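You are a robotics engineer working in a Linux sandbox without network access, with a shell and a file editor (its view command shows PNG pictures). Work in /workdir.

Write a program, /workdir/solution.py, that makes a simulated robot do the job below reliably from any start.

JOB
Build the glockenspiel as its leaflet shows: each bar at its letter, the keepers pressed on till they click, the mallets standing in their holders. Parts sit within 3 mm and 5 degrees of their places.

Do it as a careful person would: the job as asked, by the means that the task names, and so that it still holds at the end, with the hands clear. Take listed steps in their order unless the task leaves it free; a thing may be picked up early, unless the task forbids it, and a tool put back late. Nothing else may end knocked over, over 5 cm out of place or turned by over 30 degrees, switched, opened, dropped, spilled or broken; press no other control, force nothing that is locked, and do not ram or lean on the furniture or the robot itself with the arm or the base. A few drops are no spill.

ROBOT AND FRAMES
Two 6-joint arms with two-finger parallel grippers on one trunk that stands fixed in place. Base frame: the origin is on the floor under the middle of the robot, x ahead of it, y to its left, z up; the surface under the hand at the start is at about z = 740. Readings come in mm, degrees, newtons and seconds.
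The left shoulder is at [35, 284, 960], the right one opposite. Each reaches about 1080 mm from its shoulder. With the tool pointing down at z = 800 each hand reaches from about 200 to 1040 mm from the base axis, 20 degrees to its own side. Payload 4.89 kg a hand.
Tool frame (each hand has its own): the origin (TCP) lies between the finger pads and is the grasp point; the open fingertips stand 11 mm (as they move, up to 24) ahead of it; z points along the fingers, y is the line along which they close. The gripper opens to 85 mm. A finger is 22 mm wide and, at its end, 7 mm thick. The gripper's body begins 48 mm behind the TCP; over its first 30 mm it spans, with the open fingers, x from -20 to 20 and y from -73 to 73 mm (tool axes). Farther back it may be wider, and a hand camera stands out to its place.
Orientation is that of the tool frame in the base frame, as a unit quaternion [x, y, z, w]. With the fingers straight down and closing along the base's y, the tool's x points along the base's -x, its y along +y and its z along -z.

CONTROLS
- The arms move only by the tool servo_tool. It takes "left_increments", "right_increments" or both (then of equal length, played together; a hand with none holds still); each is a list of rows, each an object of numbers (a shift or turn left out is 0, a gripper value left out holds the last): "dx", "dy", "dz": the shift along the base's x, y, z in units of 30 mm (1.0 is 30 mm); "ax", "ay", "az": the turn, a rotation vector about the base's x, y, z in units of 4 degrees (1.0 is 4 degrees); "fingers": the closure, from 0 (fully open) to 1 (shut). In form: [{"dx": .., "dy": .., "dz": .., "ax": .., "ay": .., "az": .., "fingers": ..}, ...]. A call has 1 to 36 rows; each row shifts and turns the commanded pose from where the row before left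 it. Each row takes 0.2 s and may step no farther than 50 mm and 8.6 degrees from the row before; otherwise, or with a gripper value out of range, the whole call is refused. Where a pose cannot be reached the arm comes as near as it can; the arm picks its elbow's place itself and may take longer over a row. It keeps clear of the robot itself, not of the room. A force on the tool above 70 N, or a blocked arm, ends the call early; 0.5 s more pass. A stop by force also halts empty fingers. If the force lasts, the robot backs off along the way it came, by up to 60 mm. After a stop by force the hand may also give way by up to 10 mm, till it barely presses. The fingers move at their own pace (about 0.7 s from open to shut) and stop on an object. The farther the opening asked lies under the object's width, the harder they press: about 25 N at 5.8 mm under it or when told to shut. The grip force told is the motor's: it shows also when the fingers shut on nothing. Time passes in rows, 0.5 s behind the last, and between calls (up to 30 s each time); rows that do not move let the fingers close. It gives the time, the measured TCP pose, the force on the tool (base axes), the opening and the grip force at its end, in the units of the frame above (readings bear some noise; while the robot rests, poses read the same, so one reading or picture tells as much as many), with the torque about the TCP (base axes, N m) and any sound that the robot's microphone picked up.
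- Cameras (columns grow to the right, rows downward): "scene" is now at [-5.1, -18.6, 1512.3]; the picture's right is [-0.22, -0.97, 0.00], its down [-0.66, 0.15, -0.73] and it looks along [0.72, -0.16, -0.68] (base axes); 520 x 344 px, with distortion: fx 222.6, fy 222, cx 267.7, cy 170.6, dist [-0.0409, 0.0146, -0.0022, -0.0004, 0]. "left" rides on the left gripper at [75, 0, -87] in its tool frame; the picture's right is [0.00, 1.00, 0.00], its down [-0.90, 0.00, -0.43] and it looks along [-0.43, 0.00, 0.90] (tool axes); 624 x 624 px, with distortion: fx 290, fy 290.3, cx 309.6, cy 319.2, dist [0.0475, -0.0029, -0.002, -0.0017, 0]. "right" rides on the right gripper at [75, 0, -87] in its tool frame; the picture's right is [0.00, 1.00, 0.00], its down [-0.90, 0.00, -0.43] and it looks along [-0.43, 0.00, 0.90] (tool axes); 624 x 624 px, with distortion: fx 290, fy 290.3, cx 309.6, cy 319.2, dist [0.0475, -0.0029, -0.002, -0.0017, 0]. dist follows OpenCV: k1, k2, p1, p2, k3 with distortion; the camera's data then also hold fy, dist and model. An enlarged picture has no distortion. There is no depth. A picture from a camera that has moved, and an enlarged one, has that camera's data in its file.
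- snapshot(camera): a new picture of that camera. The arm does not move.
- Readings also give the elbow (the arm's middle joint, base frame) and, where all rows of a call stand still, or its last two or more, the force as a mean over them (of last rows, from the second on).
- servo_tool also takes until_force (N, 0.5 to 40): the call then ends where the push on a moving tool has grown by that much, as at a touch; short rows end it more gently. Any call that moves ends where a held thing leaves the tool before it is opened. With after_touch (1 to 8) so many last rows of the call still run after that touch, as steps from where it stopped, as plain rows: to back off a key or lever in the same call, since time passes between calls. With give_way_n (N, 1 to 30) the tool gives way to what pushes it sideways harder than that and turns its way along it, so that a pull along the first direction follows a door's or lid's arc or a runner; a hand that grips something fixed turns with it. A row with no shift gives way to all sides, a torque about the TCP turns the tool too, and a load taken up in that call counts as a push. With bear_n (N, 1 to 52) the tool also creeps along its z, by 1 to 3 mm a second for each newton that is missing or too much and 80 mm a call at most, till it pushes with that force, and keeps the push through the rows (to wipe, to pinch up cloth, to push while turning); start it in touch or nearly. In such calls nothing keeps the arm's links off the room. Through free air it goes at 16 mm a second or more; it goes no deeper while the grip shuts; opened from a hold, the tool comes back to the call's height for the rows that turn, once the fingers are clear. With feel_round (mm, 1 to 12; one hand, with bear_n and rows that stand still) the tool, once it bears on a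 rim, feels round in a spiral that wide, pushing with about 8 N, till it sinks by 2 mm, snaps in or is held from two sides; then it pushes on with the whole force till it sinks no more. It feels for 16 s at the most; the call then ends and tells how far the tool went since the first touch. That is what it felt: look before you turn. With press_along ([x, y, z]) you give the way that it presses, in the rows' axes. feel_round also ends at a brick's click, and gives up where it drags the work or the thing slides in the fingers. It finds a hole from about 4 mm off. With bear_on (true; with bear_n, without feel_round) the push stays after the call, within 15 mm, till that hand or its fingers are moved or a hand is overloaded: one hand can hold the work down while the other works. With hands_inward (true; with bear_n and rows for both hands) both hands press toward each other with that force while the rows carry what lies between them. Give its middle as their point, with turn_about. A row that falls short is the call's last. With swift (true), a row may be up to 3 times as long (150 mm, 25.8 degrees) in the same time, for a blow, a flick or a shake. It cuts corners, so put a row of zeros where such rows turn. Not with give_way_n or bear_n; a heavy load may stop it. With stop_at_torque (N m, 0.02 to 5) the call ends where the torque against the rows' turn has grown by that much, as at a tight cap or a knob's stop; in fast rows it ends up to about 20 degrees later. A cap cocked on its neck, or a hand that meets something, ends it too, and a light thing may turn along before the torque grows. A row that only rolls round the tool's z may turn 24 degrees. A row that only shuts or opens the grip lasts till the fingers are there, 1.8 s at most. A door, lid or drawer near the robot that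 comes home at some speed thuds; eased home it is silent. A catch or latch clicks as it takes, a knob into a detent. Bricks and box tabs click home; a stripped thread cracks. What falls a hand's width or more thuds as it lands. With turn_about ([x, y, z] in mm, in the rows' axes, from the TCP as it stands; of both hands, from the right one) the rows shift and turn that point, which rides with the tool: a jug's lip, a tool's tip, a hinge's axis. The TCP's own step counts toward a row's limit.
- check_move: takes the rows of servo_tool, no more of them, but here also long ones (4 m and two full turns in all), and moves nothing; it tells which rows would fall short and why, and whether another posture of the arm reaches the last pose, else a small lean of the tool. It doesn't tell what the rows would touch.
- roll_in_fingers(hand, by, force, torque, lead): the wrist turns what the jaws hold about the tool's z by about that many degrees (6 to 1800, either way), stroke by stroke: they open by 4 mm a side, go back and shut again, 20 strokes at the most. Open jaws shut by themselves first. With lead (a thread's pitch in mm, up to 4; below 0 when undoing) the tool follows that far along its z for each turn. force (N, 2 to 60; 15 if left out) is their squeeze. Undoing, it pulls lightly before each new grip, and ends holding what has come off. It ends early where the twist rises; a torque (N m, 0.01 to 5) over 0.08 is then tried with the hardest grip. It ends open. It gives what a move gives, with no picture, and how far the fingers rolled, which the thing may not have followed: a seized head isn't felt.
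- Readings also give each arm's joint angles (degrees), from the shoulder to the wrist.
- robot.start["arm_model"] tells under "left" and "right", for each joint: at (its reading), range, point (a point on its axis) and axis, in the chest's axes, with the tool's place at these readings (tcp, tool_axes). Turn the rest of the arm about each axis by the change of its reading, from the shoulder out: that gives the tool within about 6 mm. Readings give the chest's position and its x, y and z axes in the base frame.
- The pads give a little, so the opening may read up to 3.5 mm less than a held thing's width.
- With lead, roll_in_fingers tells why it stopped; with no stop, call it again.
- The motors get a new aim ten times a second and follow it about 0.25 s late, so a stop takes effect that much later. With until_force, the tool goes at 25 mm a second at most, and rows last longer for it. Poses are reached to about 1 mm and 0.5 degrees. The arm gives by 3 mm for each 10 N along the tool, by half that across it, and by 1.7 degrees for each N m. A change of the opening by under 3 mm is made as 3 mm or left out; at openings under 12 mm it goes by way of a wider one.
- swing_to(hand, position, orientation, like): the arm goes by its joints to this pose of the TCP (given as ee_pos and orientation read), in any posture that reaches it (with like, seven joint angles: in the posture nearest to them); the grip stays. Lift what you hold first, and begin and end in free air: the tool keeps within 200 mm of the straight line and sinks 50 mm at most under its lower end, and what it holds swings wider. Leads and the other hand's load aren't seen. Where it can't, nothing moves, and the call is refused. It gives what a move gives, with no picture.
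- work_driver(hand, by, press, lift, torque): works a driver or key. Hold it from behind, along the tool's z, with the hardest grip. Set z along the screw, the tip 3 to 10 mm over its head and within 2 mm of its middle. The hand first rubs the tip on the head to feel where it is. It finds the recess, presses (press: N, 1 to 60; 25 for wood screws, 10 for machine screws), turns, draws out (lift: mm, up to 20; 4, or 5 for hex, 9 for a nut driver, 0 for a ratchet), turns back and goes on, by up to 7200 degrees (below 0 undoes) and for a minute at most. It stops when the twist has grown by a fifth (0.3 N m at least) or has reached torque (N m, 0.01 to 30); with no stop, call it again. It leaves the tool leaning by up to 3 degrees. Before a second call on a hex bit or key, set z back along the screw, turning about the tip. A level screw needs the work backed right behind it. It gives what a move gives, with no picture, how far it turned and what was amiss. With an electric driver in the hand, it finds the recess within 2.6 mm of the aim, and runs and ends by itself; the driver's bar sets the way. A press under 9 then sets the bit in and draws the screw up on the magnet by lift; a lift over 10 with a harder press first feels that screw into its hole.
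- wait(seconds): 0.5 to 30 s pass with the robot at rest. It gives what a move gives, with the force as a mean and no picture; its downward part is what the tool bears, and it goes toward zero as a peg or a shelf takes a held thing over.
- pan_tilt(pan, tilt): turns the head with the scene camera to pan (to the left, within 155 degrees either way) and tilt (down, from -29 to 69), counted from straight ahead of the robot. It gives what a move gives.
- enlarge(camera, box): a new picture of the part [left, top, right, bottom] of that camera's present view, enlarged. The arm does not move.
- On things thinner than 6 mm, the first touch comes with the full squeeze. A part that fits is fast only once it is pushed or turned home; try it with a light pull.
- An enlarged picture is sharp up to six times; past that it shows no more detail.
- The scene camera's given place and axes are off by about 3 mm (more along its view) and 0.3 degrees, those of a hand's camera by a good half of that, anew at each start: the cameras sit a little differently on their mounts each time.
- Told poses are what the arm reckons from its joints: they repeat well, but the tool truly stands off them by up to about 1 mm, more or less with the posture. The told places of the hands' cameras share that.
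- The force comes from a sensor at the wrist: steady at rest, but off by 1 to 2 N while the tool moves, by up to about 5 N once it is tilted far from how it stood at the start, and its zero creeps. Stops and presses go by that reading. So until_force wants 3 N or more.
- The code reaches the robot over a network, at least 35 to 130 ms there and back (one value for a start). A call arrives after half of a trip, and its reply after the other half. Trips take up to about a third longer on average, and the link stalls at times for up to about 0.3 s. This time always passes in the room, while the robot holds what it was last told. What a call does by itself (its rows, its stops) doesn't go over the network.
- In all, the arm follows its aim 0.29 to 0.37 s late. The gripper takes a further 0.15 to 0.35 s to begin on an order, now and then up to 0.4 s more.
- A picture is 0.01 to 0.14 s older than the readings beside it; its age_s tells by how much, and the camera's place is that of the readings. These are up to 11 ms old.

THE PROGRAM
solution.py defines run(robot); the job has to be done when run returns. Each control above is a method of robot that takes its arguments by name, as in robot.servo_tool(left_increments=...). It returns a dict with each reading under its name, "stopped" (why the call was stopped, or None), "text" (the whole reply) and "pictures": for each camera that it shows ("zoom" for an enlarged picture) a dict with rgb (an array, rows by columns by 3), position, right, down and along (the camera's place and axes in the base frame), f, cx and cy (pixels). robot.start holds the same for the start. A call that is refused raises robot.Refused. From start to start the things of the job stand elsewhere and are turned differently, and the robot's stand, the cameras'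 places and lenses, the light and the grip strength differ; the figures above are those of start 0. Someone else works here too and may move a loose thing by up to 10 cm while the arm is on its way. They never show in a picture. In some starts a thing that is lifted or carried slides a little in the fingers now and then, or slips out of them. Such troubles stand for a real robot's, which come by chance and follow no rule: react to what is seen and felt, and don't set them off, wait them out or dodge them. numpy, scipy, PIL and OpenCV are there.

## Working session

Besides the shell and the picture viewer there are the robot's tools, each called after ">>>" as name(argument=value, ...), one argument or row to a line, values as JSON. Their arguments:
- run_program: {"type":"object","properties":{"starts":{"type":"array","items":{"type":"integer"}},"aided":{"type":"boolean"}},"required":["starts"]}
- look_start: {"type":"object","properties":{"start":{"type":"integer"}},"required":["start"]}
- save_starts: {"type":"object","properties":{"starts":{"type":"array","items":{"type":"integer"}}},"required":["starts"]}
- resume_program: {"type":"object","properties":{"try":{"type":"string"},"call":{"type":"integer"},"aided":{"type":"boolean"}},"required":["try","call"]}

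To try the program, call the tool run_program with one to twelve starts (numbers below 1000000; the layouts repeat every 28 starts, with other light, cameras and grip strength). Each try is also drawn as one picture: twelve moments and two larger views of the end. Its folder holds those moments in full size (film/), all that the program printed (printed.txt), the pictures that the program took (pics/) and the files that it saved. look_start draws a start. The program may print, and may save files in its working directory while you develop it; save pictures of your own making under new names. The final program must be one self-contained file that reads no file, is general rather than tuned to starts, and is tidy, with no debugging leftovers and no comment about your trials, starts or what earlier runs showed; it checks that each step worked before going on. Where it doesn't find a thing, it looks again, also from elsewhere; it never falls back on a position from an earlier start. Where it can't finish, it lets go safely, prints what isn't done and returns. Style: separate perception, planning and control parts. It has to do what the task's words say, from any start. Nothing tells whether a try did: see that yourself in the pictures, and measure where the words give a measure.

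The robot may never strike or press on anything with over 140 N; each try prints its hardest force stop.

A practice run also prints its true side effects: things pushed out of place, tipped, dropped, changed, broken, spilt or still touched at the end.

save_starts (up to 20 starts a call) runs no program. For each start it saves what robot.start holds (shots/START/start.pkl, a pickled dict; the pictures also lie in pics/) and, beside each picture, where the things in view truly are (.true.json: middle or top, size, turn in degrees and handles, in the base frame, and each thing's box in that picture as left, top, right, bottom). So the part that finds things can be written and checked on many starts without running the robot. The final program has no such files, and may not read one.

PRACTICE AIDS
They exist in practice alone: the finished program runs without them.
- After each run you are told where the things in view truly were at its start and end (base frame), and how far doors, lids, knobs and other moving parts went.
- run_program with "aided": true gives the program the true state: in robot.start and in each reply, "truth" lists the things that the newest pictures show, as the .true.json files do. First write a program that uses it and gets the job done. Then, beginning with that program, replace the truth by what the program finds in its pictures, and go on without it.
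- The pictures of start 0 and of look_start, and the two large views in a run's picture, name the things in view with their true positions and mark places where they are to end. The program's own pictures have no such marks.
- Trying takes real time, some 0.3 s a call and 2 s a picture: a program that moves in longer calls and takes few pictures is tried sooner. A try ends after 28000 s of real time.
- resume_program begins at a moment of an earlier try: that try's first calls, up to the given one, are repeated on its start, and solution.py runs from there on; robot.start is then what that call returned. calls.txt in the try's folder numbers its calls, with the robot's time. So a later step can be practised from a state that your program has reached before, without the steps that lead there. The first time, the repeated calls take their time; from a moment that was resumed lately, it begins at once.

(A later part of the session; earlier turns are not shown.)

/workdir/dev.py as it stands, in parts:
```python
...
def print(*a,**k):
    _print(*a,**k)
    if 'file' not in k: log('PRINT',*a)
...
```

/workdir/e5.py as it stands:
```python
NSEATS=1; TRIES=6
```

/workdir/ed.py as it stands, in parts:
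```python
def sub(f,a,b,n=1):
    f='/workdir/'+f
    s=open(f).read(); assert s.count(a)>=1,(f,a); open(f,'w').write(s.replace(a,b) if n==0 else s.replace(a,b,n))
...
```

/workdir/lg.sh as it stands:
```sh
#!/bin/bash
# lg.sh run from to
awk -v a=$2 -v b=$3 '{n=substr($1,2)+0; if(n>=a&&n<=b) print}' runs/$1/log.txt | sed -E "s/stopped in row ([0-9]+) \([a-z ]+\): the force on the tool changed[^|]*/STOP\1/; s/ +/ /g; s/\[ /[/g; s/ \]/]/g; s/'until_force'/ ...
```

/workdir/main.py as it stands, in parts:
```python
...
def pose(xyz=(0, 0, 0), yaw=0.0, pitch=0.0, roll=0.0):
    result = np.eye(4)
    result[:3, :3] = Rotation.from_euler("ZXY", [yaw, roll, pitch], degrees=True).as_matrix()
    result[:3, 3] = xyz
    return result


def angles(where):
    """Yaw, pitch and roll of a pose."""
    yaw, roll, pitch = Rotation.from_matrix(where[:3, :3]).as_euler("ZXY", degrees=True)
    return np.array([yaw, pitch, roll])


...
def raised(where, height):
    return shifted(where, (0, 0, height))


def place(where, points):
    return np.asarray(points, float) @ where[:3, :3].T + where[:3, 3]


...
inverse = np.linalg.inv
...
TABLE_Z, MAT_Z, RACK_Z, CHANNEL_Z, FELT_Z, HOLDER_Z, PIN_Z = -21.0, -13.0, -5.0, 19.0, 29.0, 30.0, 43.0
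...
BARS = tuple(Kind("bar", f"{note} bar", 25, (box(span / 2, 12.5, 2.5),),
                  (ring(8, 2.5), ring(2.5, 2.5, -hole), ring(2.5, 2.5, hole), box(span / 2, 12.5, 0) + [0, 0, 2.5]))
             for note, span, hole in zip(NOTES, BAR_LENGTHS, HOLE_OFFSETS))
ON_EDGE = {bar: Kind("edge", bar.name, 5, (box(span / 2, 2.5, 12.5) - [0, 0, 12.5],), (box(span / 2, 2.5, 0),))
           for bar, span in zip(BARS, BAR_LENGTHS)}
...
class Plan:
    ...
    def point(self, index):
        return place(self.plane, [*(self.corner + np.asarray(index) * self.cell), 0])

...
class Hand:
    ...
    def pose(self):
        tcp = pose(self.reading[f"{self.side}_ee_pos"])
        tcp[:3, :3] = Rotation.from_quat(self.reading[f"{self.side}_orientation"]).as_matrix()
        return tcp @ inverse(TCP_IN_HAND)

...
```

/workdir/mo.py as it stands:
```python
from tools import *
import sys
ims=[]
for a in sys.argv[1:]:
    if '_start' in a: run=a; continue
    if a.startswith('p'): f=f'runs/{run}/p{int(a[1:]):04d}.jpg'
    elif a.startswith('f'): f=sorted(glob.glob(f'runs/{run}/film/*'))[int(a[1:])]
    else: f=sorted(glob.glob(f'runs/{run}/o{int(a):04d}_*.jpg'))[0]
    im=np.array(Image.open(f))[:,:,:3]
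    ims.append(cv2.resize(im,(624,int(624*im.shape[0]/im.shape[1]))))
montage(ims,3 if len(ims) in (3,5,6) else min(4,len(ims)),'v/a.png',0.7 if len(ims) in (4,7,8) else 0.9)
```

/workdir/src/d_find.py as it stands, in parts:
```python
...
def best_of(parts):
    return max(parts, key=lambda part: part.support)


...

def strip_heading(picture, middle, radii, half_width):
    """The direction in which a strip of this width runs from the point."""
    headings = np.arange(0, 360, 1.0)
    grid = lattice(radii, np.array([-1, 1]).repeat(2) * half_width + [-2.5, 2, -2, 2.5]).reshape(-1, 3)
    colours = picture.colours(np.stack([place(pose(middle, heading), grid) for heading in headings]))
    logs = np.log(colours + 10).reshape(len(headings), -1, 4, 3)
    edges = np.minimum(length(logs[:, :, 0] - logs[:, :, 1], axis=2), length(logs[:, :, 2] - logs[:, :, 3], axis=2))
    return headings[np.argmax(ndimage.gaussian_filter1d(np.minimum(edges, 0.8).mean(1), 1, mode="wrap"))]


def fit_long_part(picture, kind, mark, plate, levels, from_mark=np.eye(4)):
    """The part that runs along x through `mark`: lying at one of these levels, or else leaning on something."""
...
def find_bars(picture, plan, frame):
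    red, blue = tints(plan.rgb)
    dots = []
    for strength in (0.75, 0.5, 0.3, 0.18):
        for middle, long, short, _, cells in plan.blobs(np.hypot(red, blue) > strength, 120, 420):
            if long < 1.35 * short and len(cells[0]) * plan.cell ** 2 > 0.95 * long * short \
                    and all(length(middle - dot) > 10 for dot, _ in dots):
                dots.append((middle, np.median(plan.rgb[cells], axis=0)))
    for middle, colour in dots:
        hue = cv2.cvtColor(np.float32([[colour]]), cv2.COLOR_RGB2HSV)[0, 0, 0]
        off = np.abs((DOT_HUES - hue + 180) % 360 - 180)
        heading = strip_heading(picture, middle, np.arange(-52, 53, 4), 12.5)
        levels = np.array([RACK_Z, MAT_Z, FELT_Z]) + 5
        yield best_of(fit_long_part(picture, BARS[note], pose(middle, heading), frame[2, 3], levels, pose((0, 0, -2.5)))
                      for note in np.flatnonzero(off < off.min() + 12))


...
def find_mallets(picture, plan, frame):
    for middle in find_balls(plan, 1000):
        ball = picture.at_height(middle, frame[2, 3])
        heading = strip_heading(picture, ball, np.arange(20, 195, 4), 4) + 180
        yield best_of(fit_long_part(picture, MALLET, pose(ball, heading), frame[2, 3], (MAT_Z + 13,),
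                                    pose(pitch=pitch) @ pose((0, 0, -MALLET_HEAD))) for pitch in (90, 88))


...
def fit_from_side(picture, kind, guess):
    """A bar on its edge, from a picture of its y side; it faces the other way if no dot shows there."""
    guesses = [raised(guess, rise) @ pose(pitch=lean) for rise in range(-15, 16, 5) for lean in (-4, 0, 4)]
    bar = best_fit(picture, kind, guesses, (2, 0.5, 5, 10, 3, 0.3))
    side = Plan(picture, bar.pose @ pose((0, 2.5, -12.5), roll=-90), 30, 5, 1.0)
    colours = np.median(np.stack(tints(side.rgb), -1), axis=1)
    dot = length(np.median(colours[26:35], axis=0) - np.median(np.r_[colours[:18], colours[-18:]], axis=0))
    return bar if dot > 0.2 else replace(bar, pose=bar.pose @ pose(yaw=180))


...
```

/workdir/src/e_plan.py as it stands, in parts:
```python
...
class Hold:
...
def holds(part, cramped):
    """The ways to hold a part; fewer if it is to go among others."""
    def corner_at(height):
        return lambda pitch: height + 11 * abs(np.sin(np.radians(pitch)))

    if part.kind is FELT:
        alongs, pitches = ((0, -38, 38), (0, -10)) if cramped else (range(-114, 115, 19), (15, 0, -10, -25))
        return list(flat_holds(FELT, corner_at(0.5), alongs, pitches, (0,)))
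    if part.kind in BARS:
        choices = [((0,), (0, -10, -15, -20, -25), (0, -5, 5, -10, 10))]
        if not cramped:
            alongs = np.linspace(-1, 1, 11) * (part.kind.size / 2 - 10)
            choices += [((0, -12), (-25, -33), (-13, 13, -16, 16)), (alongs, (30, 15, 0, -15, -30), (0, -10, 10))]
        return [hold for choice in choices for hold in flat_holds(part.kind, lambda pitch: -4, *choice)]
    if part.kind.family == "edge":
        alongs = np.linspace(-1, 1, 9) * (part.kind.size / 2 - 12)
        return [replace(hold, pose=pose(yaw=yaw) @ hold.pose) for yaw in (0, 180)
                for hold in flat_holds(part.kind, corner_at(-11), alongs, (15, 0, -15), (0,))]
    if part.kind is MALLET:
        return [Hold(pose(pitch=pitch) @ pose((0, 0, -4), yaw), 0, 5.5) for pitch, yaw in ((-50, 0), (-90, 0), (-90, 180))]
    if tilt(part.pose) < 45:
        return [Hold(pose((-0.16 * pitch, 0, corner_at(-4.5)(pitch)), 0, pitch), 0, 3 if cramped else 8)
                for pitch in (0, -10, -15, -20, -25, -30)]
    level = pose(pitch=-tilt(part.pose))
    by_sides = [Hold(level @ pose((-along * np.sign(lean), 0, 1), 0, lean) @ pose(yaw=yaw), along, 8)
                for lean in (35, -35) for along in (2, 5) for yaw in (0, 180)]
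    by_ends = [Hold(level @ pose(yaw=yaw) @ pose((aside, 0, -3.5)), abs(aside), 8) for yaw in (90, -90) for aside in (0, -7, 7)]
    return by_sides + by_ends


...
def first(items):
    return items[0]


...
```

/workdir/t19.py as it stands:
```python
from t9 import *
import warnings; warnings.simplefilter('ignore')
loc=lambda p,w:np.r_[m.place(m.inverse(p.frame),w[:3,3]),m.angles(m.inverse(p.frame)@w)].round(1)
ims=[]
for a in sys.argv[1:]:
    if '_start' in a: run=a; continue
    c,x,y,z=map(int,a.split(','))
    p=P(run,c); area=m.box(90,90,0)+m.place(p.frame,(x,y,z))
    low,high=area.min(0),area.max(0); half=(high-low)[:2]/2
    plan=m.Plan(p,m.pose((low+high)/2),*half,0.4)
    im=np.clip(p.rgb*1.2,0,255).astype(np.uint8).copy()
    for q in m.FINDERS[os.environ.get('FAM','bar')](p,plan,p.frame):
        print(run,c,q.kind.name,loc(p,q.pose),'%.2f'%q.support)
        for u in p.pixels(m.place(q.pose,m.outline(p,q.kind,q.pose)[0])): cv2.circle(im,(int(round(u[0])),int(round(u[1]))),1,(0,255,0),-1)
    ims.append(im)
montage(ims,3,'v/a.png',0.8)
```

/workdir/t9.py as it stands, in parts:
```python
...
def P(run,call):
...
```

```bash
cd /workdir && ./lg.sh 035_start17 0 999 170 | head -60
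```

```text
[138] SEAT D bar t 272.3
[192] side s0.4 [-5.1 -33.3 48.1 151.7 0. 0.] -> [-6.4 -33.1 50.0 -28.4 -0.1 8.7]
[192] examine D bar [0.6 -34.4 43.3] s0.6 -> [-6.4 -33.1 50.0 -28.4 -0.1 8.7]
[192] take right cost 208 [-5.5 -31.6 39.2 -28.4 -0.1 8.7] -> [-130. -20. 1. -90. 0. 0.]
[194] fit take D bar s0.4 [-6.3 -33.8 49.8 -28.2 -0.1 8.7] d [0.3 -0.6 -0.2 0. -0.0 0.1] off 0.9
[196] r 15 {uf: 5} [-5.3 -31.5 39.6 -28.3 -0.1 8.6] F [0.4 1.1 3.1] T [1.4 -1.1 -0.5] gap 12.3 1.3 
[199] r 1 {} [-4.1 -29.8 40.3 -28.2 -0.4 9.1] F [3.5 7.7 5.2] T [3.1 -0.9 -1.2] gap 5.1 22.2 
[200] r 4 {uf: 12} [-4.9 -34.1 53.4 -28.3 -0.1 8.6] F [-0.2 -0.1 -0.3] T [0.5 -0.6 -0.6] gap 4.8 22.7 
[202] fit fit_held D bar s0.8 [-131.8 -20.2 88.0 -89.7 -0.8 0.1] d [0.5 -1.3 1.3 -0.0 -0.7 0.0] off 2.8
[204] r 13 {uf: 3} [-128.7 -19.4 -1.3 -90.1 0.4 0.2] F [-0.1 0.4 1.3] T [-1.3 -0.7 -0.1] gap 4.8 23.2 STOP13
[205] r 1 {} [-128.7 -19.4 -1.2 -90.1 0.4 0.2] F [-0.2 0.4 0.5] T [-0.4 -0.5 -0.3] gap 12.0 0.0 
[210] side s0.8 [-128.7 -19.3 7.7 90.0 0. 0.] -> [-129.3 -19.7 10.3 -89.9 0.0 0.5]
[210] examine D bar [-130. -20. 12.] s1.0 -> [-129.3 -19.7 10.3 -89.9 0.0 0.5]
[210] take right cost 220 [-129.2 -19.7 -0.6 90.0 -0.0 -0.5] -> [-124.5 -20. 0.3 90. -0. -30.]
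[212] fit take D bar s0.9 [-129.5 -19.6 10.8 -90.0 0.1 0.5] d [-0.1 -0.2 0.4 0. 0.0 -0.0] off 0.5
[213] r 15 {uf: 5} [-129.7 -20.1 -0.3 90.1 0. -0.3] F [-0.2 0.5 -0.1] T [-0.4 -0.5 -0.2] gap 12.0 0.1 
[214] r 1 {} [-129.7 -20.0 -0.4 90.1 0. -0.3] F [-0.4 0.2 -0.1] T [0.1 -0.5 -0.1] gap 4.8 23.1 
[215] r 4 {uf: 12} [-129.9 -20.0 15.2 90.1 0. -0.3] F [-0.4 0.7 -1.2] T [-0.7 -0.6 -0.5] gap 4.8 23.0 
[217] fit fit_held D bar s0.8 [-130.0 -19.7 47.2 -89.6 0.2 30.1] d [-0.2 -0.3 0.1 -0.1 0.2 0.2] off 0.9
[219] r 13 {uf: 3} [-123.5 -20.5 -1.0 89.4 0.2 -29.9] F [-0.1 0.4 0.5] T [-0.1 -0.4 -0.9] gap 4.8 22.8 STOP13
[220] r 1 {} [-123.5 -20.5 -1.0 89.7 0.8 -29.7] F [-0.3 0. 0.2] T [0.2 -0.1 -0.7] gap 12.0 0.1 
[223] examine D bar [-130. -20. 9.9] s1.0 -> None
[227] fit grounded D bar s0.4 [-135.3 -20.4 -10.9 -91.2 0. -0.] d [-0.0 0.0 -0.4 -0. 0. 0.0] off 0.2
[227] examine D bar [-135.2 -20.0 -11.7] s0.8 -> [-135.3 -20.4 -10.9 -91.2 0. -0.]
[227] take right cost 29 [-135.3 -20.4 -9. 88.7 -20. 0.] -> [0. 95. 33.4 -0. -20. 0.]
[229] fit take D bar s0.8 [-135.5 -19.4 -11.4 88.7 -0.0 0.0] d [0.9 0.2 -0.5 0.0 -0.0 -0.0] off 0.8
[231] r 16 {uf: 5} [-135.0 -20.0 -9.9 88.6 -20.0 -0.0] F [-1.3 -1.7 0.9] T [2. -1.6 -1.1] gap 32.1 0.1 
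[232] r 1 {} [-135.1 -20.1 -9.5 88.6 -20.0 0.0] F [-1.2 -1.8 2.4] T [1.9 -1.6 -1.2] gap 24.9 24.7 
[233] r 4 {uf: 12} [-135.2 -19.9 6.6 88.6 -20.0 -0.0] F [-1. -1.8 0.2] T [2.4 -1.2 -1.] gap 24.9 25.3 
[236] track True [938.2 -98.3 760.6 -0.0]
[237] fit fit_held D bar s0.6 [-1.1 95.3 65.5 -0.4 -0.1 0.0] d [-1.6 0.2 0.2 0.1 0.0 -0.1] off 1.6
[240] r 20 {uf: 7} [1.5 94.7 33.0 0.2 -20.2 -0.0] F [-1.4 -0.1 5.2] T [-0.5 0.2 -0.5] gap 24.9 25.0 
[241] r 1 {} [1.5 94.6 33.2 0.2 -20.2 -0.0] F [-0.3 0.3 0.6] T [-0.2 -0.1 -0.5] gap 30.0 0.0 
[244] track True [938.3 -98.3 760.5 0.]
[245] fit sits D bar s0.6 [1.0 94.9 30.6 0.0 -0.1 0.4] d [1.0 -0.0 -0.8 0.4 -0.1 0.0] off 0.9
[246] PRINT Not done: E bar, F bar, G bar, A bar, B bar, high C bar, keeper of low C, keeper of D, keeper of E, keeper of F, keeper of G, keeper of A, keeper of B, keeper
```

>>> resume_program(
  try="033_start22",
  call=118,
  aided=true,
)

```text
start 22: the program ran to its end; ended at 620 s after 236 calls; force stops 0; side effects: none; picture: runs/036_start22/film.png
truly, at the start (base frame, mm): felt strip middle [763.0, -214.0, 753.0], turned -90.0 degrees; mallet middle [652.0, -193.0, 761.0], turned 0.0 degrees; felt strip middle [726.0, -214.0, 753.0], turned -90.0 degrees; mallet middle [687.0, -225.0, 761.0], turned 180.0 degrees; low c note bar middle [829.0, 73.0, 758.0], turned 0.0 degrees; d note bar middle [886.0, -501.0, 758.0], turned 0.0 degrees; e note bar middle [943.0, 73.0, 758.0], turned 0.0 degrees; f note bar middle [772.0, -501.0, 758.0], turned 0.0 degrees; g note bar middle [772.0, 73.0, 758.0], turned 0.0 degrees; a note bar middle [943.0, -501.0, 758.0], turned 0.0 degrees; b note bar middle [886.0, 73.0, 758.0], turned 0.0 degrees; high c note bar middle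 [829.0, -501.0, 758.0], turned 0.0 degrees; rubber keeper middle [714.0, -39.0, 755.0], turned -130.0 degrees; rubber keeper middle [715.0, -403.0, 755.0], turned -14.0 degrees; rubber keeper middle [668.0, 44.0, 755.0], turned -90.0 degrees; rubber keeper middle [660.0, -453.0, 755.0], turned -19.0 degrees
truly, at the end (base frame, mm): felt strip middle [940.0, -196.0, 785.0], turned -93.0 degrees; mallet middle [652.0, -193.0, 761.0], turned 0.0 degrees; felt strip middle [842.0, -196.0, 785.0], turned -87.0 degrees; mallet middle [687.0, -225.0, 761.0], turned 180.0 degrees; low c note bar middle [891.0, -62.0, 792.0], turned -90.0 degrees; d note bar middle [858.0, -272.0, 791.0], turned -126.0 degrees; e note bar middle [943.0, 73.0, 758.0], turned 0.0 degrees; f note bar middle [772.0, -501.0, 758.0], turned 0.0 degrees; g note bar middle [772.0, 73.0, 758.0], turned 0.0 degrees; a note bar middle [943.0, -501.0, 758.0], turned 0.0 degrees; b note bar middle [886.0, 73.0, 758.0], turned 0.0 degrees; high c note bar middle [829.0, -501.0, 758.0], turned 0.0 degrees; rubber keeper middle [714.0, -39.0, 755.0], turned -130.0 degrees; rubber keeper middle [715.0, -403.0, 755.0], turned -14.0 degrees; rubber keeper middle [668.0, 44.0, 755.0], turned -90.0 degrees; rubber keeper middle [684.0, 101.0, 755.0], turned 104.0 degrees
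D bar: the fingers missed the D bar
Stopped: no D bar is to be seen
Not done: D bar, E bar, F bar, G bar, A bar, B bar, high C bar, keeper of low C, keeper of D, keeper of E, keeper of F, keeper of G, keeper of A, keeper of B, keeper of high C, far mallet, near mallet
```

>>> resume_program(
  try="033_start24",
  call=361,
  aided=true,
)

```text
start 24: the program ran to its end; ended at 894 s after 112 calls; force stops 0; side effects: none; picture: runs/037_start24/film.png
truly, at the start (base frame, mm): felt strip middle [813.0, -114.0, 753.0], turned -90.0 degrees; mallet middle [702.0, -93.0, 761.0], turned 0.0 degrees; felt strip middle [776.0, -114.0, 753.0], turned -90.0 degrees; mallet middle [737.0, -125.0, 761.0], turned 180.0 degrees; low c note bar middle [879.0, 173.0, 758.0], turned 0.0 degrees; d note bar middle [936.0, -401.0, 758.0], turned 0.0 degrees; e note bar middle [993.0, 173.0, 758.0], turned 0.0 degrees; f note bar middle [822.0, -401.0, 758.0], turned 0.0 degrees; g note bar middle [822.0, 173.0, 758.0], turned 0.0 degrees; a note bar middle [993.0, -401.0, 758.0], turned 0.0 degrees; b note bar middle [936.0, 173.0, 758.0], turned 0.0 degrees; high c note bar middle [879.0, -401.0, 758.0], turned 0.0 degrees; rubber keeper middle [772.0, 121.0, 755.0], turned 6.0 degrees; rubber keeper middle [767.0, -296.0, 755.0], turned 99.0 degrees; rubber keeper middle [700.0, 173.0, 755.0], turned -116.0 degrees; rubber keeper middle [709.0, -388.0, 755.0], turned 113.0 degrees
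truly, at the end (base frame, mm): felt strip middle [991.0, -95.0, 785.0], turned -93.0 degrees; mallet middle [702.0, -93.0, 761.0], turned 0.0 degrees; felt strip middle [892.0, -95.0, 785.0], turned -87.0 degrees; mallet middle [737.0, -125.0, 761.0], turned 180.0 degrees; low c note bar middle [941.0, 39.0, 792.0], turned -90.0 degrees; d note bar middle [940.0, 1.0, 792.0], turned -90.0 degrees; e note bar middle [941.0, -37.0, 792.0], turned 90.0 degrees; f note bar middle [940.0, -75.0, 792.0], turned -90.0 degrees; g note bar middle [941.0, -113.0, 792.0], turned -90.0 degrees; a note bar middle [940.0, -151.0, 792.0], turned -90.0 degrees; b note bar middle [940.0, -190.0, 792.0], turned -90.0 degrees; high c note bar middle [941.0, -228.0, 792.0], turned 90.0 degrees; rubber keeper middle [772.0, 121.0, 755.0], turned 6.0 degrees; rubber keeper middle [767.0, -296.0, 755.0], turned 99.0 degrees; rubber keeper middle [700.0, 173.0, 755.0], turned -116.0 degrees; rubber keeper middle [709.0, -388.0, 755.0], turned 113.0 degrees
Not done: keeper of low C, keeper of D, keeper of E, keeper of F, keeper of G, keeper of A, keeper of B, keeper of high C, far mallet, near mallet
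```

>>> resume_program(
  try="033_start20",
  call=138,
  aided=true,
)

```text
start 20: the program ran to its end; ended at 701 s after 184 calls; force stops 0; side effects: none; picture: runs/038_start20/film.png
truly, at the start (base frame, mm): felt strip middle [763.0, -114.0, 753.0], turned -90.0 degrees; mallet middle [652.0, -93.0, 761.0], turned 0.0 degrees; felt strip middle [726.0, -114.0, 753.0], turned -90.0 degrees; mallet middle [687.0, -125.0, 761.0], turned 180.0 degrees; low c note bar middle [829.0, 173.0, 758.0], turned 0.0 degrees; d note bar middle [886.0, -401.0, 758.0], turned 0.0 degrees; e note bar middle [943.0, 173.0, 758.0], turned 0.0 degrees; f note bar middle [772.0, -401.0, 758.0], turned 0.0 degrees; g note bar middle [772.0, 173.0, 758.0], turned 0.0 degrees; a note bar middle [943.0, -401.0, 758.0], turned 0.0 degrees; b note bar middle [886.0, 173.0, 758.0], turned 0.0 degrees; high c note bar middle [829.0, -401.0, 758.0], turned 0.0 degrees; rubber keeper middle [738.0, 112.0, 755.0], turned 89.0 degrees; rubber keeper middle [686.0, -269.0, 755.0], turned -3.0 degrees; rubber keeper middle [650.0, 160.0, 755.0], turned 89.0 degrees; rubber keeper middle [668.0, -372.0, 755.0], turned -90.0 degrees
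truly, at the end (base frame, mm): felt strip middle [842.0, -96.0, 785.0], turned -87.0 degrees; mallet middle [652.0, -93.0, 761.0], turned 0.0 degrees; felt strip middle [940.0, -96.0, 785.0], turned -93.0 degrees; mallet middle [687.0, -125.0, 761.0], turned 180.0 degrees; low c note bar middle [891.0, 38.0, 792.0], turned 90.0 degrees; d note bar middle [891.0, -1.0, 792.0], turned 90.0 degrees; e note bar middle [896.0, 34.0, 801.0], turned -57.0 degrees; f note bar middle [772.0, -401.0, 758.0], turned 0.0 degrees; g note bar middle [772.0, 173.0, 758.0], turned 0.0 degrees; a note bar middle [943.0, -401.0, 758.0], turned 0.0 degrees; b note bar middle [886.0, 173.0, 758.0], turned 0.0 degrees; high c note bar middle [829.0, -401.0, 758.0], turned 0.0 degrees; rubber keeper middle [738.0, 112.0, 755.0], turned 89.0 degrees; rubber keeper middle [686.0, -269.0, 755.0], turned -3.0 degrees; rubber keeper middle [650.0, 160.0, 755.0], turned 89.0 degrees; rubber keeper middle [668.0, -372.0, 755.0], turned -90.0 degrees
Stopped: no E bar is to be seen
Not done: E bar, F bar, G bar, A bar, B bar, high C bar, keeper of low C, keeper of D, keeper of E, keeper of F, keeper of G, keeper of A, keeper of B, keeper of high C, far mallet, near mallet
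```

```bash
cd /workdir && ./lg.sh 036_start22 0 999 170 | head -30;  ./lg.sh 038_start20 0 999 170 | head; python3 t19.py 033_start20 144,5,130,40 146,5,130,40 158,5,130,40
```

```text
[120] SEAT D bar t 225.4
[190] side s0.4 [-40.5 -87.3 42.5 146.4 0. 0.] -> [-40.0 -87.7 55.3 -33.7 5.9 0.8]
[190] examine D bar [-37.7 -81.3 33.6] s0.8 -> [-40.0 -87.7 55.3 -33.7 5.9 0.8]
[190] take right cost 208 [-40.9 -86.9 45.2 -33.7 5.9 0.8] -> [-129.9 -19.9 1.8 -90. 0. 0.]
[192] fit take D bar s0.4 [-37.5 -89.1 55.3 -33.4 5.8 0.9] d [2.8 0.2 0.3 0.0 -0.1 0.3] off 3.0
[194] r 15 {uf: 5} [-37.7 -88.5 45.1 -33.4 5.9 0.9] F [0.1 0.1 0.2] T [0. 0.1 0.1] gap 12.1 0.0 
[196] r 1 {} [-38.8 -88.2 44.9 -33.4 5.9 0.8] F [-0.4 0. -0.2] T [0.2 -0.4 -0.1] gap 0.0 25.0 stopped in row 1 (right hand): the held thing left the tool; the commanded p
[196] PRINT D bar: the fingers missed the D bar
[197] r 1 {} [-38.7 -88.2 44.9 -33.4 5.8 0.8] F [0. 0.2 -0.2] T [-0.1 -0.1 0.] gap 7.9 0.0 
[200] track True [891.4 -194.7 760.3 0.1]
[351] PRINT Stopped: no D bar is to be seen
[352] l 1 {} [-228.8 349.2 189.4 -20.1 -0.2 -0.0] F [0.7 0.2 0.5] T [-0.2 1. -0.1] gap 7.9 0.0 
[354] PRINT Not done: D bar, E bar, F bar, G bar, A bar, B bar, high C bar, keeper of low C, keeper of D, keeper of E, keeper of F, keeper of G, keeper of A, keeper of B,
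[140] SEAT E bar t 270.3
[142] examine E bar [51.9 265.9 -2.7] s0.7 -> None
[151] examine E bar [5.6 131.1 37.9] s0.7 -> None
[167] examine E bar [6. 130.2 38.6] s0.7 -> None
[239] examine E bar [5.6 130.1 38.7] s0.7 -> None
[255] examine E bar [5.2 129.3 40.7] s0.8 -> None
[319] PRINT Stopped: no E bar is to be seen
[320] r 1 {} [47.5 -409.8 190.9 -20.1 -3.8 1.1] F [0.3 0.6 0.3] T [-1.1 0.3 -0.1] gap 8.0 0.1 
[322] PRINT Not done: E bar, F bar, G bar, A bar, B bar, high C bar, keeper of low C, keeper of D, keeper of E, keeper of F, keeper of G, keeper of A, keeper of B, keeper
033_start20 144 D bar [ 1.2 97.1 33.7  0.4  0.2  0.7] 0.73
033_start20 144 E bar [  7.4 133.3  39.   32.3   4.6  -7.8] 0.71
033_start20 146 D bar [ 2.1 98.1 32.1  1.2  2.2  2.2] 0.47
033_start20 146 E bar [  10.1  134.7   36.9 -147.6   -4.6    6.9] 0.75
033_start20 158 D bar [ 1.4 97.1 33.   0.3  0.2  1.1] 0.79
033_start20 158 E bar [  7.  131.9  40.1  32.4   5.   -5.7] 0.77
```

View /workdir/v/a.png

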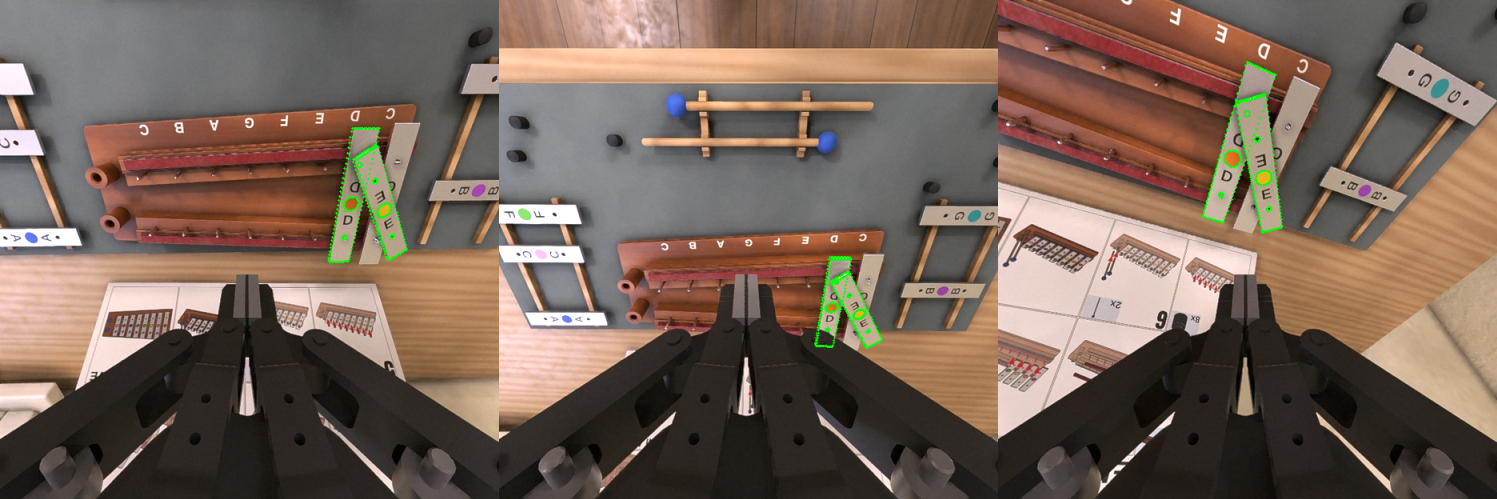

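```bash
cd /workdir && python3 t19.py 038_start20 151,5,130,40 && cp v/a.png v/b.png && python3 mo.py 036_start22 190 192 035_start17 192 038_start20 p151 037_start24 $(ls runs/037_start24/o*side* | head -1 | sed -E 's/.*o0*([0-9]+)_side.*/\1/') 036_start22 p200; ./lg.sh 037_start24 0 999 170 | head -12
```

```text
038_start20 151 D bar [ 0.1 95.1 31.9  0.2 -0.  -0.4] 0.75
038_start20 151 E bar [  8.8 131.3  32.1 177.3  -0.    2.9] 0.23
[363] SEAT high C bar t 683.4
[365] examine high C bar [-61.1 -305.9 -1.2] s0.7 -> None
[417] side s0.8 [-41.4 -166.6 21.1 7.9 0. 0.] -> [-43.5 -166.7 24.1 7.9 0.0 -0.3]
[417] examine high C bar [-41.5 -165.9 25.6] s0.8 -> [-43.5 -166.7 24.1 7.9 0.0 -0.3]
[417] take right cost 211 [-65.6 -169.9 13.1 7.9 0.0 -0.3] -> [-130. -42.2 1. 90. 0. 0.]
[419] fit take high C bar s0.7 [-42.9 -167.1 24.1 7.9 0.0 -0.3] d [0.6 -0.4 0.0 0.0 0.0 0.0] off 0.8
[421] r 15 {uf: 5} [-64.6 -169.9 12.6 7.8 -0.1 -0.2] F [-0.3 0.1 1.2] T [0. -0.1 0.] gap 12.1 0.1 
[422] r 1 {} [-64.6 -169.9 12.6 7.8 -0.1 -0.2] F [-0.2 -0.1 1.1] T [0.1 -0.1 0.] gap 5.3 25.6 
[423] r 4 {uf: 12} [-64.8 -169.9 28.4 7.8 -0.1 -0.2] F [-0.7 -0.5 -0.1] T [0.6 -0.5 0.1] gap 4.7 26.0 
[425] fit fit_held high C bar s0.6 [-130.1 -20.1 86.9 89.7 -0.5 0.2] d [-0.5 0.2 -0.1 0.2 -0.6 -0.1] off 0.9
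[427] r 13 {uf: 3} [-129.3 -41.9 0.6 89.7 0.4 -0.2] F [0.4 -1.1 1.9] T [1.1 0.5 -0.1] gap 4.7 26.0 STOP13
[428] r 1 {} [-129.2 -42.0 0.4 89.7 0.2 -0.2] F [-0.2 -0.1 1.1] T [0. 0.2 0.] gap 12.1 0.0 
```

View /workdir/v/a.png

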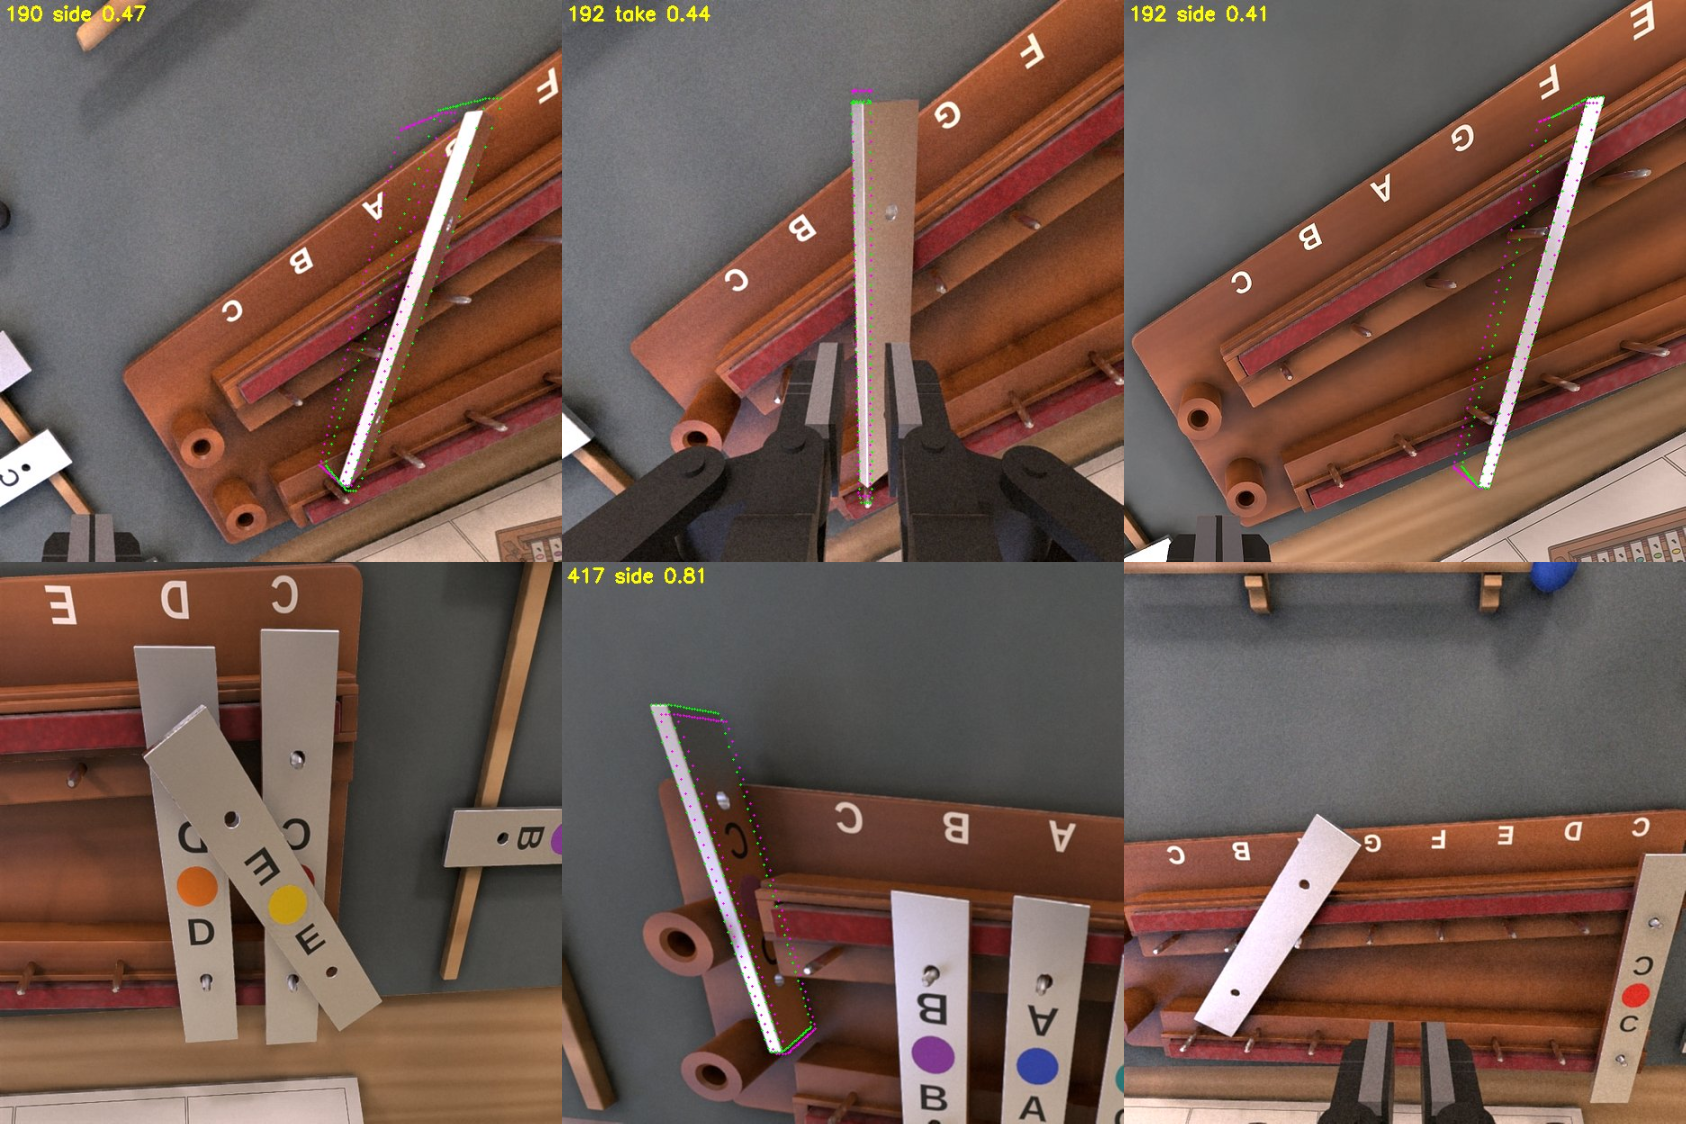

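```bash
cd /workdir && cat > p1.py <<'EOF'
from ed import *
sub('src/d_find.py','''    guesses = [raised(guess, rise) @ pose(pitch=lean) for rise in range(-15, 16, 5) for lean in (-4, 0, 4)]
''','''    guesses = [raised(guess, rise) @ pose(pitch=lean, roll=roll)
               for rise in range(-12, 13, 4) for lean in (-5, 0, 5) for roll in (-40, -20, 0, 20, 40)]
''')
sub('src/e_plan.py','corner_at(-11), alongs, (15, 0, -15), (0,))]','corner_at(-11), alongs, (15, 0, -15), (0, -12, 12))]')
sub('src/d_find.py','''def strip_heading(picture, middle, radii, half_width):
    """The direction in which a strip of this width runs from the point."""
    headings = np.arange(0, 360, 1.0)
''','''def strip_headings(picture, middle, radii, half_width, span):
    """The directions, up to `span`, in which a strip of this width may run from the point; the likeliest first."""
    headings = np.arange(0, span, 1.0)
''')
sub('src/d_find.py','''    return headings[np.argmax(ndimage.gaussian_filter1d(np.minimum(edges, 0.8).mean(1), 1, mode="wrap"))]
''','''    scores = ndimage.gaussian_filter1d(np.minimum(edges, 0.8).mean(1), 1, mode="wrap")
    peaks = (scores == ndimage.maximum_filter1d(scores, 25, mode="wrap")) & (scores >= 0.5 * scores.max())
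    return headings[peaks][np.argsort(-scores[peaks])]
''')
sub('src/d_find.py','''        heading = strip_heading(picture, middle, np.arange(-52, 53, 4), 12.5)
        levels = np.array([RACK_Z, MAT_Z, FELT_Z]) + 5
        yield best_of(fit_long_part(picture, BARS[note], pose(middle, heading), frame[2, 3], levels, pose((0, 0, -2.5)))
                      for note in np.flatnonzero(off < off.min() + 12))
''','''        levels, bars = np.array([RACK_Z, MAT_Z, FELT_Z]) + 5, []
        for heading in strip_headings(picture, middle, np.arange(-52, 53, 4), 12.5, 180)[:3]:
            bars += [fit_long_part(picture, BARS[note], pose(middle, heading), frame[2, 3], levels, pose((0, 0, -2.5)))
                     for note in np.flatnonzero(off < off.min() + 12)]
            if best_of(bars).support > 0.45:
                break
        yield best_of(bars)
''')
sub('src/d_find.py','strip_heading(picture, ball, np.arange(20, 195, 4), 4) + 180','strip_headings(picture, ball, np.arange(20, 195, 4), 4, 360)[0] + 180')
EOF
python3 p1.py && python3 mk.py && time python3 t19.py 038_start20 151,5,130,40 && cat > t25.py <<'EOF'
from t9 import *
import warnings,time; warnings.simplefilter('ignore')
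np.set_printoptions(suppress=True,linewidth=200,precision=1)
loc=lambda p,w:np.r_[m.place(m.inverse(p.frame),w[:3,3]),m.angles(m.inverse(p.frame)@w)].round(1)
for run,c,k,g in (('036_start22',190,1,(-40.5,-87.3,42.5,146.4)),('035_start17',192,1,(-5.1,-33.3,48.1,151.7)),('035_start17',210,1,(-128.7,-19.3,7.7,90)),('037_start24',417,7,(-41.4,-166.6,21.1,7.9))):
    p=P(run,c); t=time.time(); q=m.fit_from_side(p,m.ON_EDGE[m.BARS[k]],p.frame@m.pose(g[:3],g[3])); print(run,loc(p,q.pose),q.support,time.time()-t)
EOF
python3 t25.py
```

```text
038_start20 151 D bar [ 0.1 95.1 31.9  0.2 -0.  -0.4] 0.75
038_start20 151 E bar [  5.5 129.7  40.1  32.6   5.4  -8.2] 0.76
036_start22 [-42.1 -85.3  50.7 148.6  -5.2  55.5] 0.6079474395194207 1.3732409477233887
035_start17 [ -6.6 -33.1  49.9 -28.4  -0.5  29.2] 0.946865825815726 1.3803844451904297
035_start17 [-129.3  -19.8   10.4  -90.     0.1    0.6] 0.8402595319199265 1.3691504001617432
037_start24 [ -43.6 -166.8   24.1    7.9    0.    -0.4] 0.8081440999427292 1.3707575798034668
real	0m1.344s
user	0m1.507s
sys	0m0.036s
```

```bash
cd /workdir && python3 mk.py e5.py 033_start22 118 033_start20 138
```

```text
[224.3, 268.1]
```

>>> resume_program(
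  try="033_start22",
  call=118,
  aided=true,
)

```text
start 22: the program ran to its end; ended at 1062 s after 388 calls; force stops 0; side effects: none; picture: runs/039_start22/film.png
truly, at the start (base frame, mm): felt strip middle [763.0, -214.0, 753.0], turned -90.0 degrees; mallet middle [652.0, -193.0, 761.0], turned 0.0 degrees; felt strip middle [726.0, -214.0, 753.0], turned -90.0 degrees; mallet middle [687.0, -225.0, 761.0], turned 180.0 degrees; low c note bar middle [829.0, 73.0, 758.0], turned 0.0 degrees; d note bar middle [886.0, -501.0, 758.0], turned 0.0 degrees; e note bar middle [943.0, 73.0, 758.0], turned 0.0 degrees; f note bar middle [772.0, -501.0, 758.0], turned 0.0 degrees; g note bar middle [772.0, 73.0, 758.0], turned 0.0 degrees; a note bar middle [943.0, -501.0, 758.0], turned 0.0 degrees; b note bar middle [886.0, 73.0, 758.0], turned 0.0 degrees; high c note bar middle [829.0, -501.0, 758.0], turned 0.0 degrees; rubber keeper middle [714.0, -39.0, 755.0], turned -130.0 degrees; rubber keeper middle [715.0, -403.0, 755.0], turned -14.0 degrees; rubber keeper middle [668.0, 44.0, 755.0], turned -90.0 degrees; rubber keeper middle [660.0, -453.0, 755.0], turned -19.0 degrees
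truly, at the end (base frame, mm): felt strip middle [940.0, -196.0, 785.0], turned -93.0 degrees; mallet middle [652.0, -193.0, 761.0], turned 0.0 degrees; felt strip middle [842.0, -196.0, 785.0], turned -87.0 degrees; mallet middle [687.0, -225.0, 761.0], turned 180.0 degrees; low c note bar middle [891.0, -62.0, 792.0], turned -90.0 degrees; d note bar middle [759.0, -216.0, 760.0], turned 178.0 degrees; e note bar middle [943.0, 73.0, 758.0], turned 0.0 degrees; f note bar middle [772.0, -501.0, 758.0], turned 0.0 degrees; g note bar middle [772.0, 73.0, 758.0], turned 0.0 degrees; a note bar middle [943.0, -501.0, 758.0], turned 0.0 degrees; b note bar middle [886.0, 73.0, 758.0], turned 0.0 degrees; high c note bar middle [829.0, -501.0, 758.0], turned 0.0 degrees; rubber keeper middle [714.0, -39.0, 755.0], turned -130.0 degrees; rubber keeper middle [715.0, -403.0, 755.0], turned -14.0 degrees; rubber keeper middle [668.0, 44.0, 755.0], turned -90.0 degrees; rubber keeper middle [684.0, 101.0, 755.0], turned 104.0 degrees
D bar: the D bar is no longer where it was
D bar: the D bar is no longer where it was
D bar: the D bar is no longer where it was
D bar: the D bar is no longer where it was
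D bar: the D bar is no longer where it was
Stopped: the D bar could not be put in
Not done: D bar, E bar, F bar, G bar, A bar, B bar, high C bar, keeper of low C, keeper of D, keeper of E, keeper of F, keeper of G, keeper of A, keeper of B, keeper of high C, far mallet, near mallet
```

>>> resume_program(
  try="033_start20",
  call=138,
  aided=true,
)

```text
start 20: the program ran to its end; ended at 342 s after 34 calls; force stops 0; side effects: none; picture: runs/040_start20/film.png
truly, at the start (base frame, mm): felt strip middle [763.0, -114.0, 753.0], turned -90.0 degrees; mallet middle [652.0, -93.0, 761.0], turned 0.0 degrees; felt strip middle [726.0, -114.0, 753.0], turned -90.0 degrees; mallet middle [687.0, -125.0, 761.0], turned 180.0 degrees; low c note bar middle [829.0, 173.0, 758.0], turned 0.0 degrees; d note bar middle [886.0, -401.0, 758.0], turned 0.0 degrees; e note bar middle [943.0, 173.0, 758.0], turned 0.0 degrees; f note bar middle [772.0, -401.0, 758.0], turned 0.0 degrees; g note bar middle [772.0, 173.0, 758.0], turned 0.0 degrees; a note bar middle [943.0, -401.0, 758.0], turned 0.0 degrees; b note bar middle [886.0, 173.0, 758.0], turned 0.0 degrees; high c note bar middle [829.0, -401.0, 758.0], turned 0.0 degrees; rubber keeper middle [738.0, 112.0, 755.0], turned 89.0 degrees; rubber keeper middle [686.0, -269.0, 755.0], turned -3.0 degrees; rubber keeper middle [650.0, 160.0, 755.0], turned 89.0 degrees; rubber keeper middle [668.0, -372.0, 755.0], turned -90.0 degrees
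truly, at the end (base frame, mm): felt strip middle [842.0, -96.0, 785.0], turned -87.0 degrees; mallet middle [652.0, -93.0, 761.0], turned 0.0 degrees; felt strip middle [940.0, -96.0, 785.0], turned -93.0 degrees; mallet middle [687.0, -125.0, 761.0], turned 180.0 degrees; low c note bar middle [892.0, 37.0, 792.0], turned 90.0 degrees; d note bar middle [891.0, -1.0, 792.0], turned 90.0 degrees; e note bar middle [891.0, -38.0, 792.0], turned -90.0 degrees; f note bar middle [772.0, -401.0, 758.0], turned 0.0 degrees; g note bar middle [772.0, 173.0, 758.0], turned 0.0 degrees; a note bar middle [943.0, -401.0, 758.0], turned 0.0 degrees; b note bar middle [886.0, 173.0, 758.0], turned 0.0 degrees; high c note bar middle [829.0, -401.0, 758.0], turned 0.0 degrees; rubber keeper middle [686.0, -269.0, 755.0], turned -3.0 degrees; rubber keeper middle [668.0, -372.0, 755.0], turned -90.0 degrees; rubber keeper middle [703.0, -389.0, 755.0], turned 121.0 degrees
Not done: F bar, G bar, A bar, B bar, high C bar, keeper of low C, keeper of D, keeper of E, keeper of F, keeper of G, keeper of A, keeper of B, keeper of high C, far mallet, near mallet
```

```bash
cd /workdir && ./lg.sh 039_start22 0 999 150 | grep -v track | head -44
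```

```text
[120] SEAT D bar t 225.4
[190] side s0.5 [-40.3 -87.6 43.0 146.5 0. 0.] -> [-40.8 -87.1 51.2 148.5 -5.1 55.4]
[190] examine D bar [-37.0 -79.9 30.6] s0.7 -> [-40.8 -87.1 51.2 148.5 -5.1 55.4]
[190] take right cost 242 [-57.8 -83.2 47.4 -32.9 -10.9 -43.5] -> [-130. -4.1 3.8 -90. -15. 12.]
[192] fit take D bar s0.1 [-39.9 -87.3 51.6 148.5 -4.3 55.5] d [-0.8 0.1 0.5 0.0 0.7 0.] off 2.0
[192] PRINT D bar: the D bar is no longer where it was
[250] side s0.6 [-40.1 -87.6 42.1 146.3 0. 0.] -> [-40.1 -87.0 50.6 148.3 -5.0 55.5]
[250] examine D bar [-38.1 -83.7 37.9] s0.8 -> [-40.1 -87.0 50.6 148.3 -5.0 55.5]
[250] take right cost 243 [-57.1 -83.1 46.8 -33.0 -11.0 -43.5] -> [-130. -4.1 3.8 -90. -15. 12.]
[252] fit take D bar s0.1 [-38.8 -87.9 51.2 148.7 -4.5 55.4] d [-1.5 0.5 0.4 -0.0 0.8 0.2] off 2.3
[252] PRINT D bar: the D bar is no longer where it was
[310] side s0.5 [-40.1 -87.2 42.7 146.3 0. 0.] -> [-40.6 -86.4 51.0 148.4 -5.0 55.6]
[310] examine D bar [-37.3 -81.6 34.7] s0.8 -> [-40.6 -86.4 51.0 148.4 -5.0 55.6]
[310] take right cost 243 [-57.6 -82.5 47.2 -33.0 -11.0 -43.6] -> [-130. -4.1 3.8 -90. -15. 12.]
[312] fit take D bar s0.1 [-39.5 -87.1 50.9 149.1 -5.7 55.5] d [-1.3 -0.0 0.0 -0.0 -0.1 0.4] off 1.4
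[312] PRINT D bar: the D bar is no longer where it was
[370] side s0.5 [-39.9 -87.5 42.6 146.3 0. 0.] -> [-40. -87.3 50.8 148.3 -5.0 55.4]
[370] examine D bar [-38.0 -83.6 37.5] s0.8 -> [-40. -87.3 50.8 148.3 -5.0 55.4]
[370] take right cost 243 [-56.9 -83.4 47.0 -33.0 -11.0 -43.5] -> [-130. -4.1 3.8 -90. -15. 12.]
[372] fit take D bar s0.1 [-37.7 -88.6 51.4 148.8 -5.0 55.4] d [-2.5 0.4 0.6 0. 0.3 0.2] off 2.7
[372] PRINT D bar: the D bar is no longer where it was
[430] side s0.5 [-40.1 -87.6 42.5 146.4 0. 0.] -> [-37.9 -87.3 44.5 -34.1 11.5 19.6]
[430] examine D bar [-37.3 -81.5 34.1] s0.8 -> [-37.9 -87.3 44.5 -34.1 11.5 19.6]
[430] take right cost 221 [-51.1 -75.2 37.3 -31.7 10.9 7.9] -> [-130. -4.1 1. -90. -0. -12.]
[432] fit take D bar s0.1 [-36.5 -87.5 44.6 -34.1 11.2 19.7] d [1.2 0.6 0.0 0.0 -0.2 0.0] off 1.5
[432] PRINT D bar: the D bar is no longer where it was
[490] side s0.6 [-40.2 -87.4 42.6 146.4 0. 0.] -> [-38.0 -88.3 46.1 -34.1 11.3 19.3]
[490] examine D bar [-37.2 -82.5 35.0] s0.8 -> [-38.0 -88.3 46.1 -34.1 11.3 19.3]
[490] take right cost 221 [-51.3 -76.3 38.8 -31.7 10.7 7.5] -> [-130. -4.1 1. -90. 0. -12.]
[492] fit take D bar s0.3 [-37.2 -89.1 45.8 -36.6 11.6 19.0] d [1.1 -0.3 0.0 0.1 -0.4 -2.4] off 3.6
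[494] r 16 {uf: 5} [-50.4 -76.4 39.6 -34.3 11.0 7.3] F [0.2 0.2 3.3] T [1.2 -1.7 -0.2] gap 12.4 0.7 
[498] r 1 {} [-50.2 -76.7 38.7 -34.5 10.9 7.3] F [-0.6 0. 5.] T [0.7 -1.5 -0.2] gap 4.9 16.5 
[499] r 4 {uf: 12} [-50.6 -77.7 52.3 -34.5 11.1 7.1] F [-0.8 0.1 -1.4] T [0.1 -0.8 -0.2] gap 4.9 16.4 
[501] fit fit_held D bar s0.1 [-129.6 -20.3 87.0 -88.4 2.1 0.3] d [0.9 0.2 0.2 0.4 2.1 1.3] off 3.1
[503] r 13 {uf: 3} [-130.2 -3.3 7.4 -92.1 -2.3 -12.1] F [-1.6 0.2 -1.3] T [-0.1 -1.7 0.3] gap 4.9 16.3 STOP8
[504] r 1 {} [-130.2 -3.3 7.6 -92.1 -2.4 -12.0] F [-1.5 0. -0.9] T [0.2 -1.3 0.2] gap 12.1 0.0 
[505] PRINT Stopped: the D bar could not be put in
[506] PRINT Not done: D bar, E bar, F bar, G bar, A bar, B bar, high C bar, keeper of low C, keeper of D, keeper of E, keeper of F, keeper of G, keepe
```

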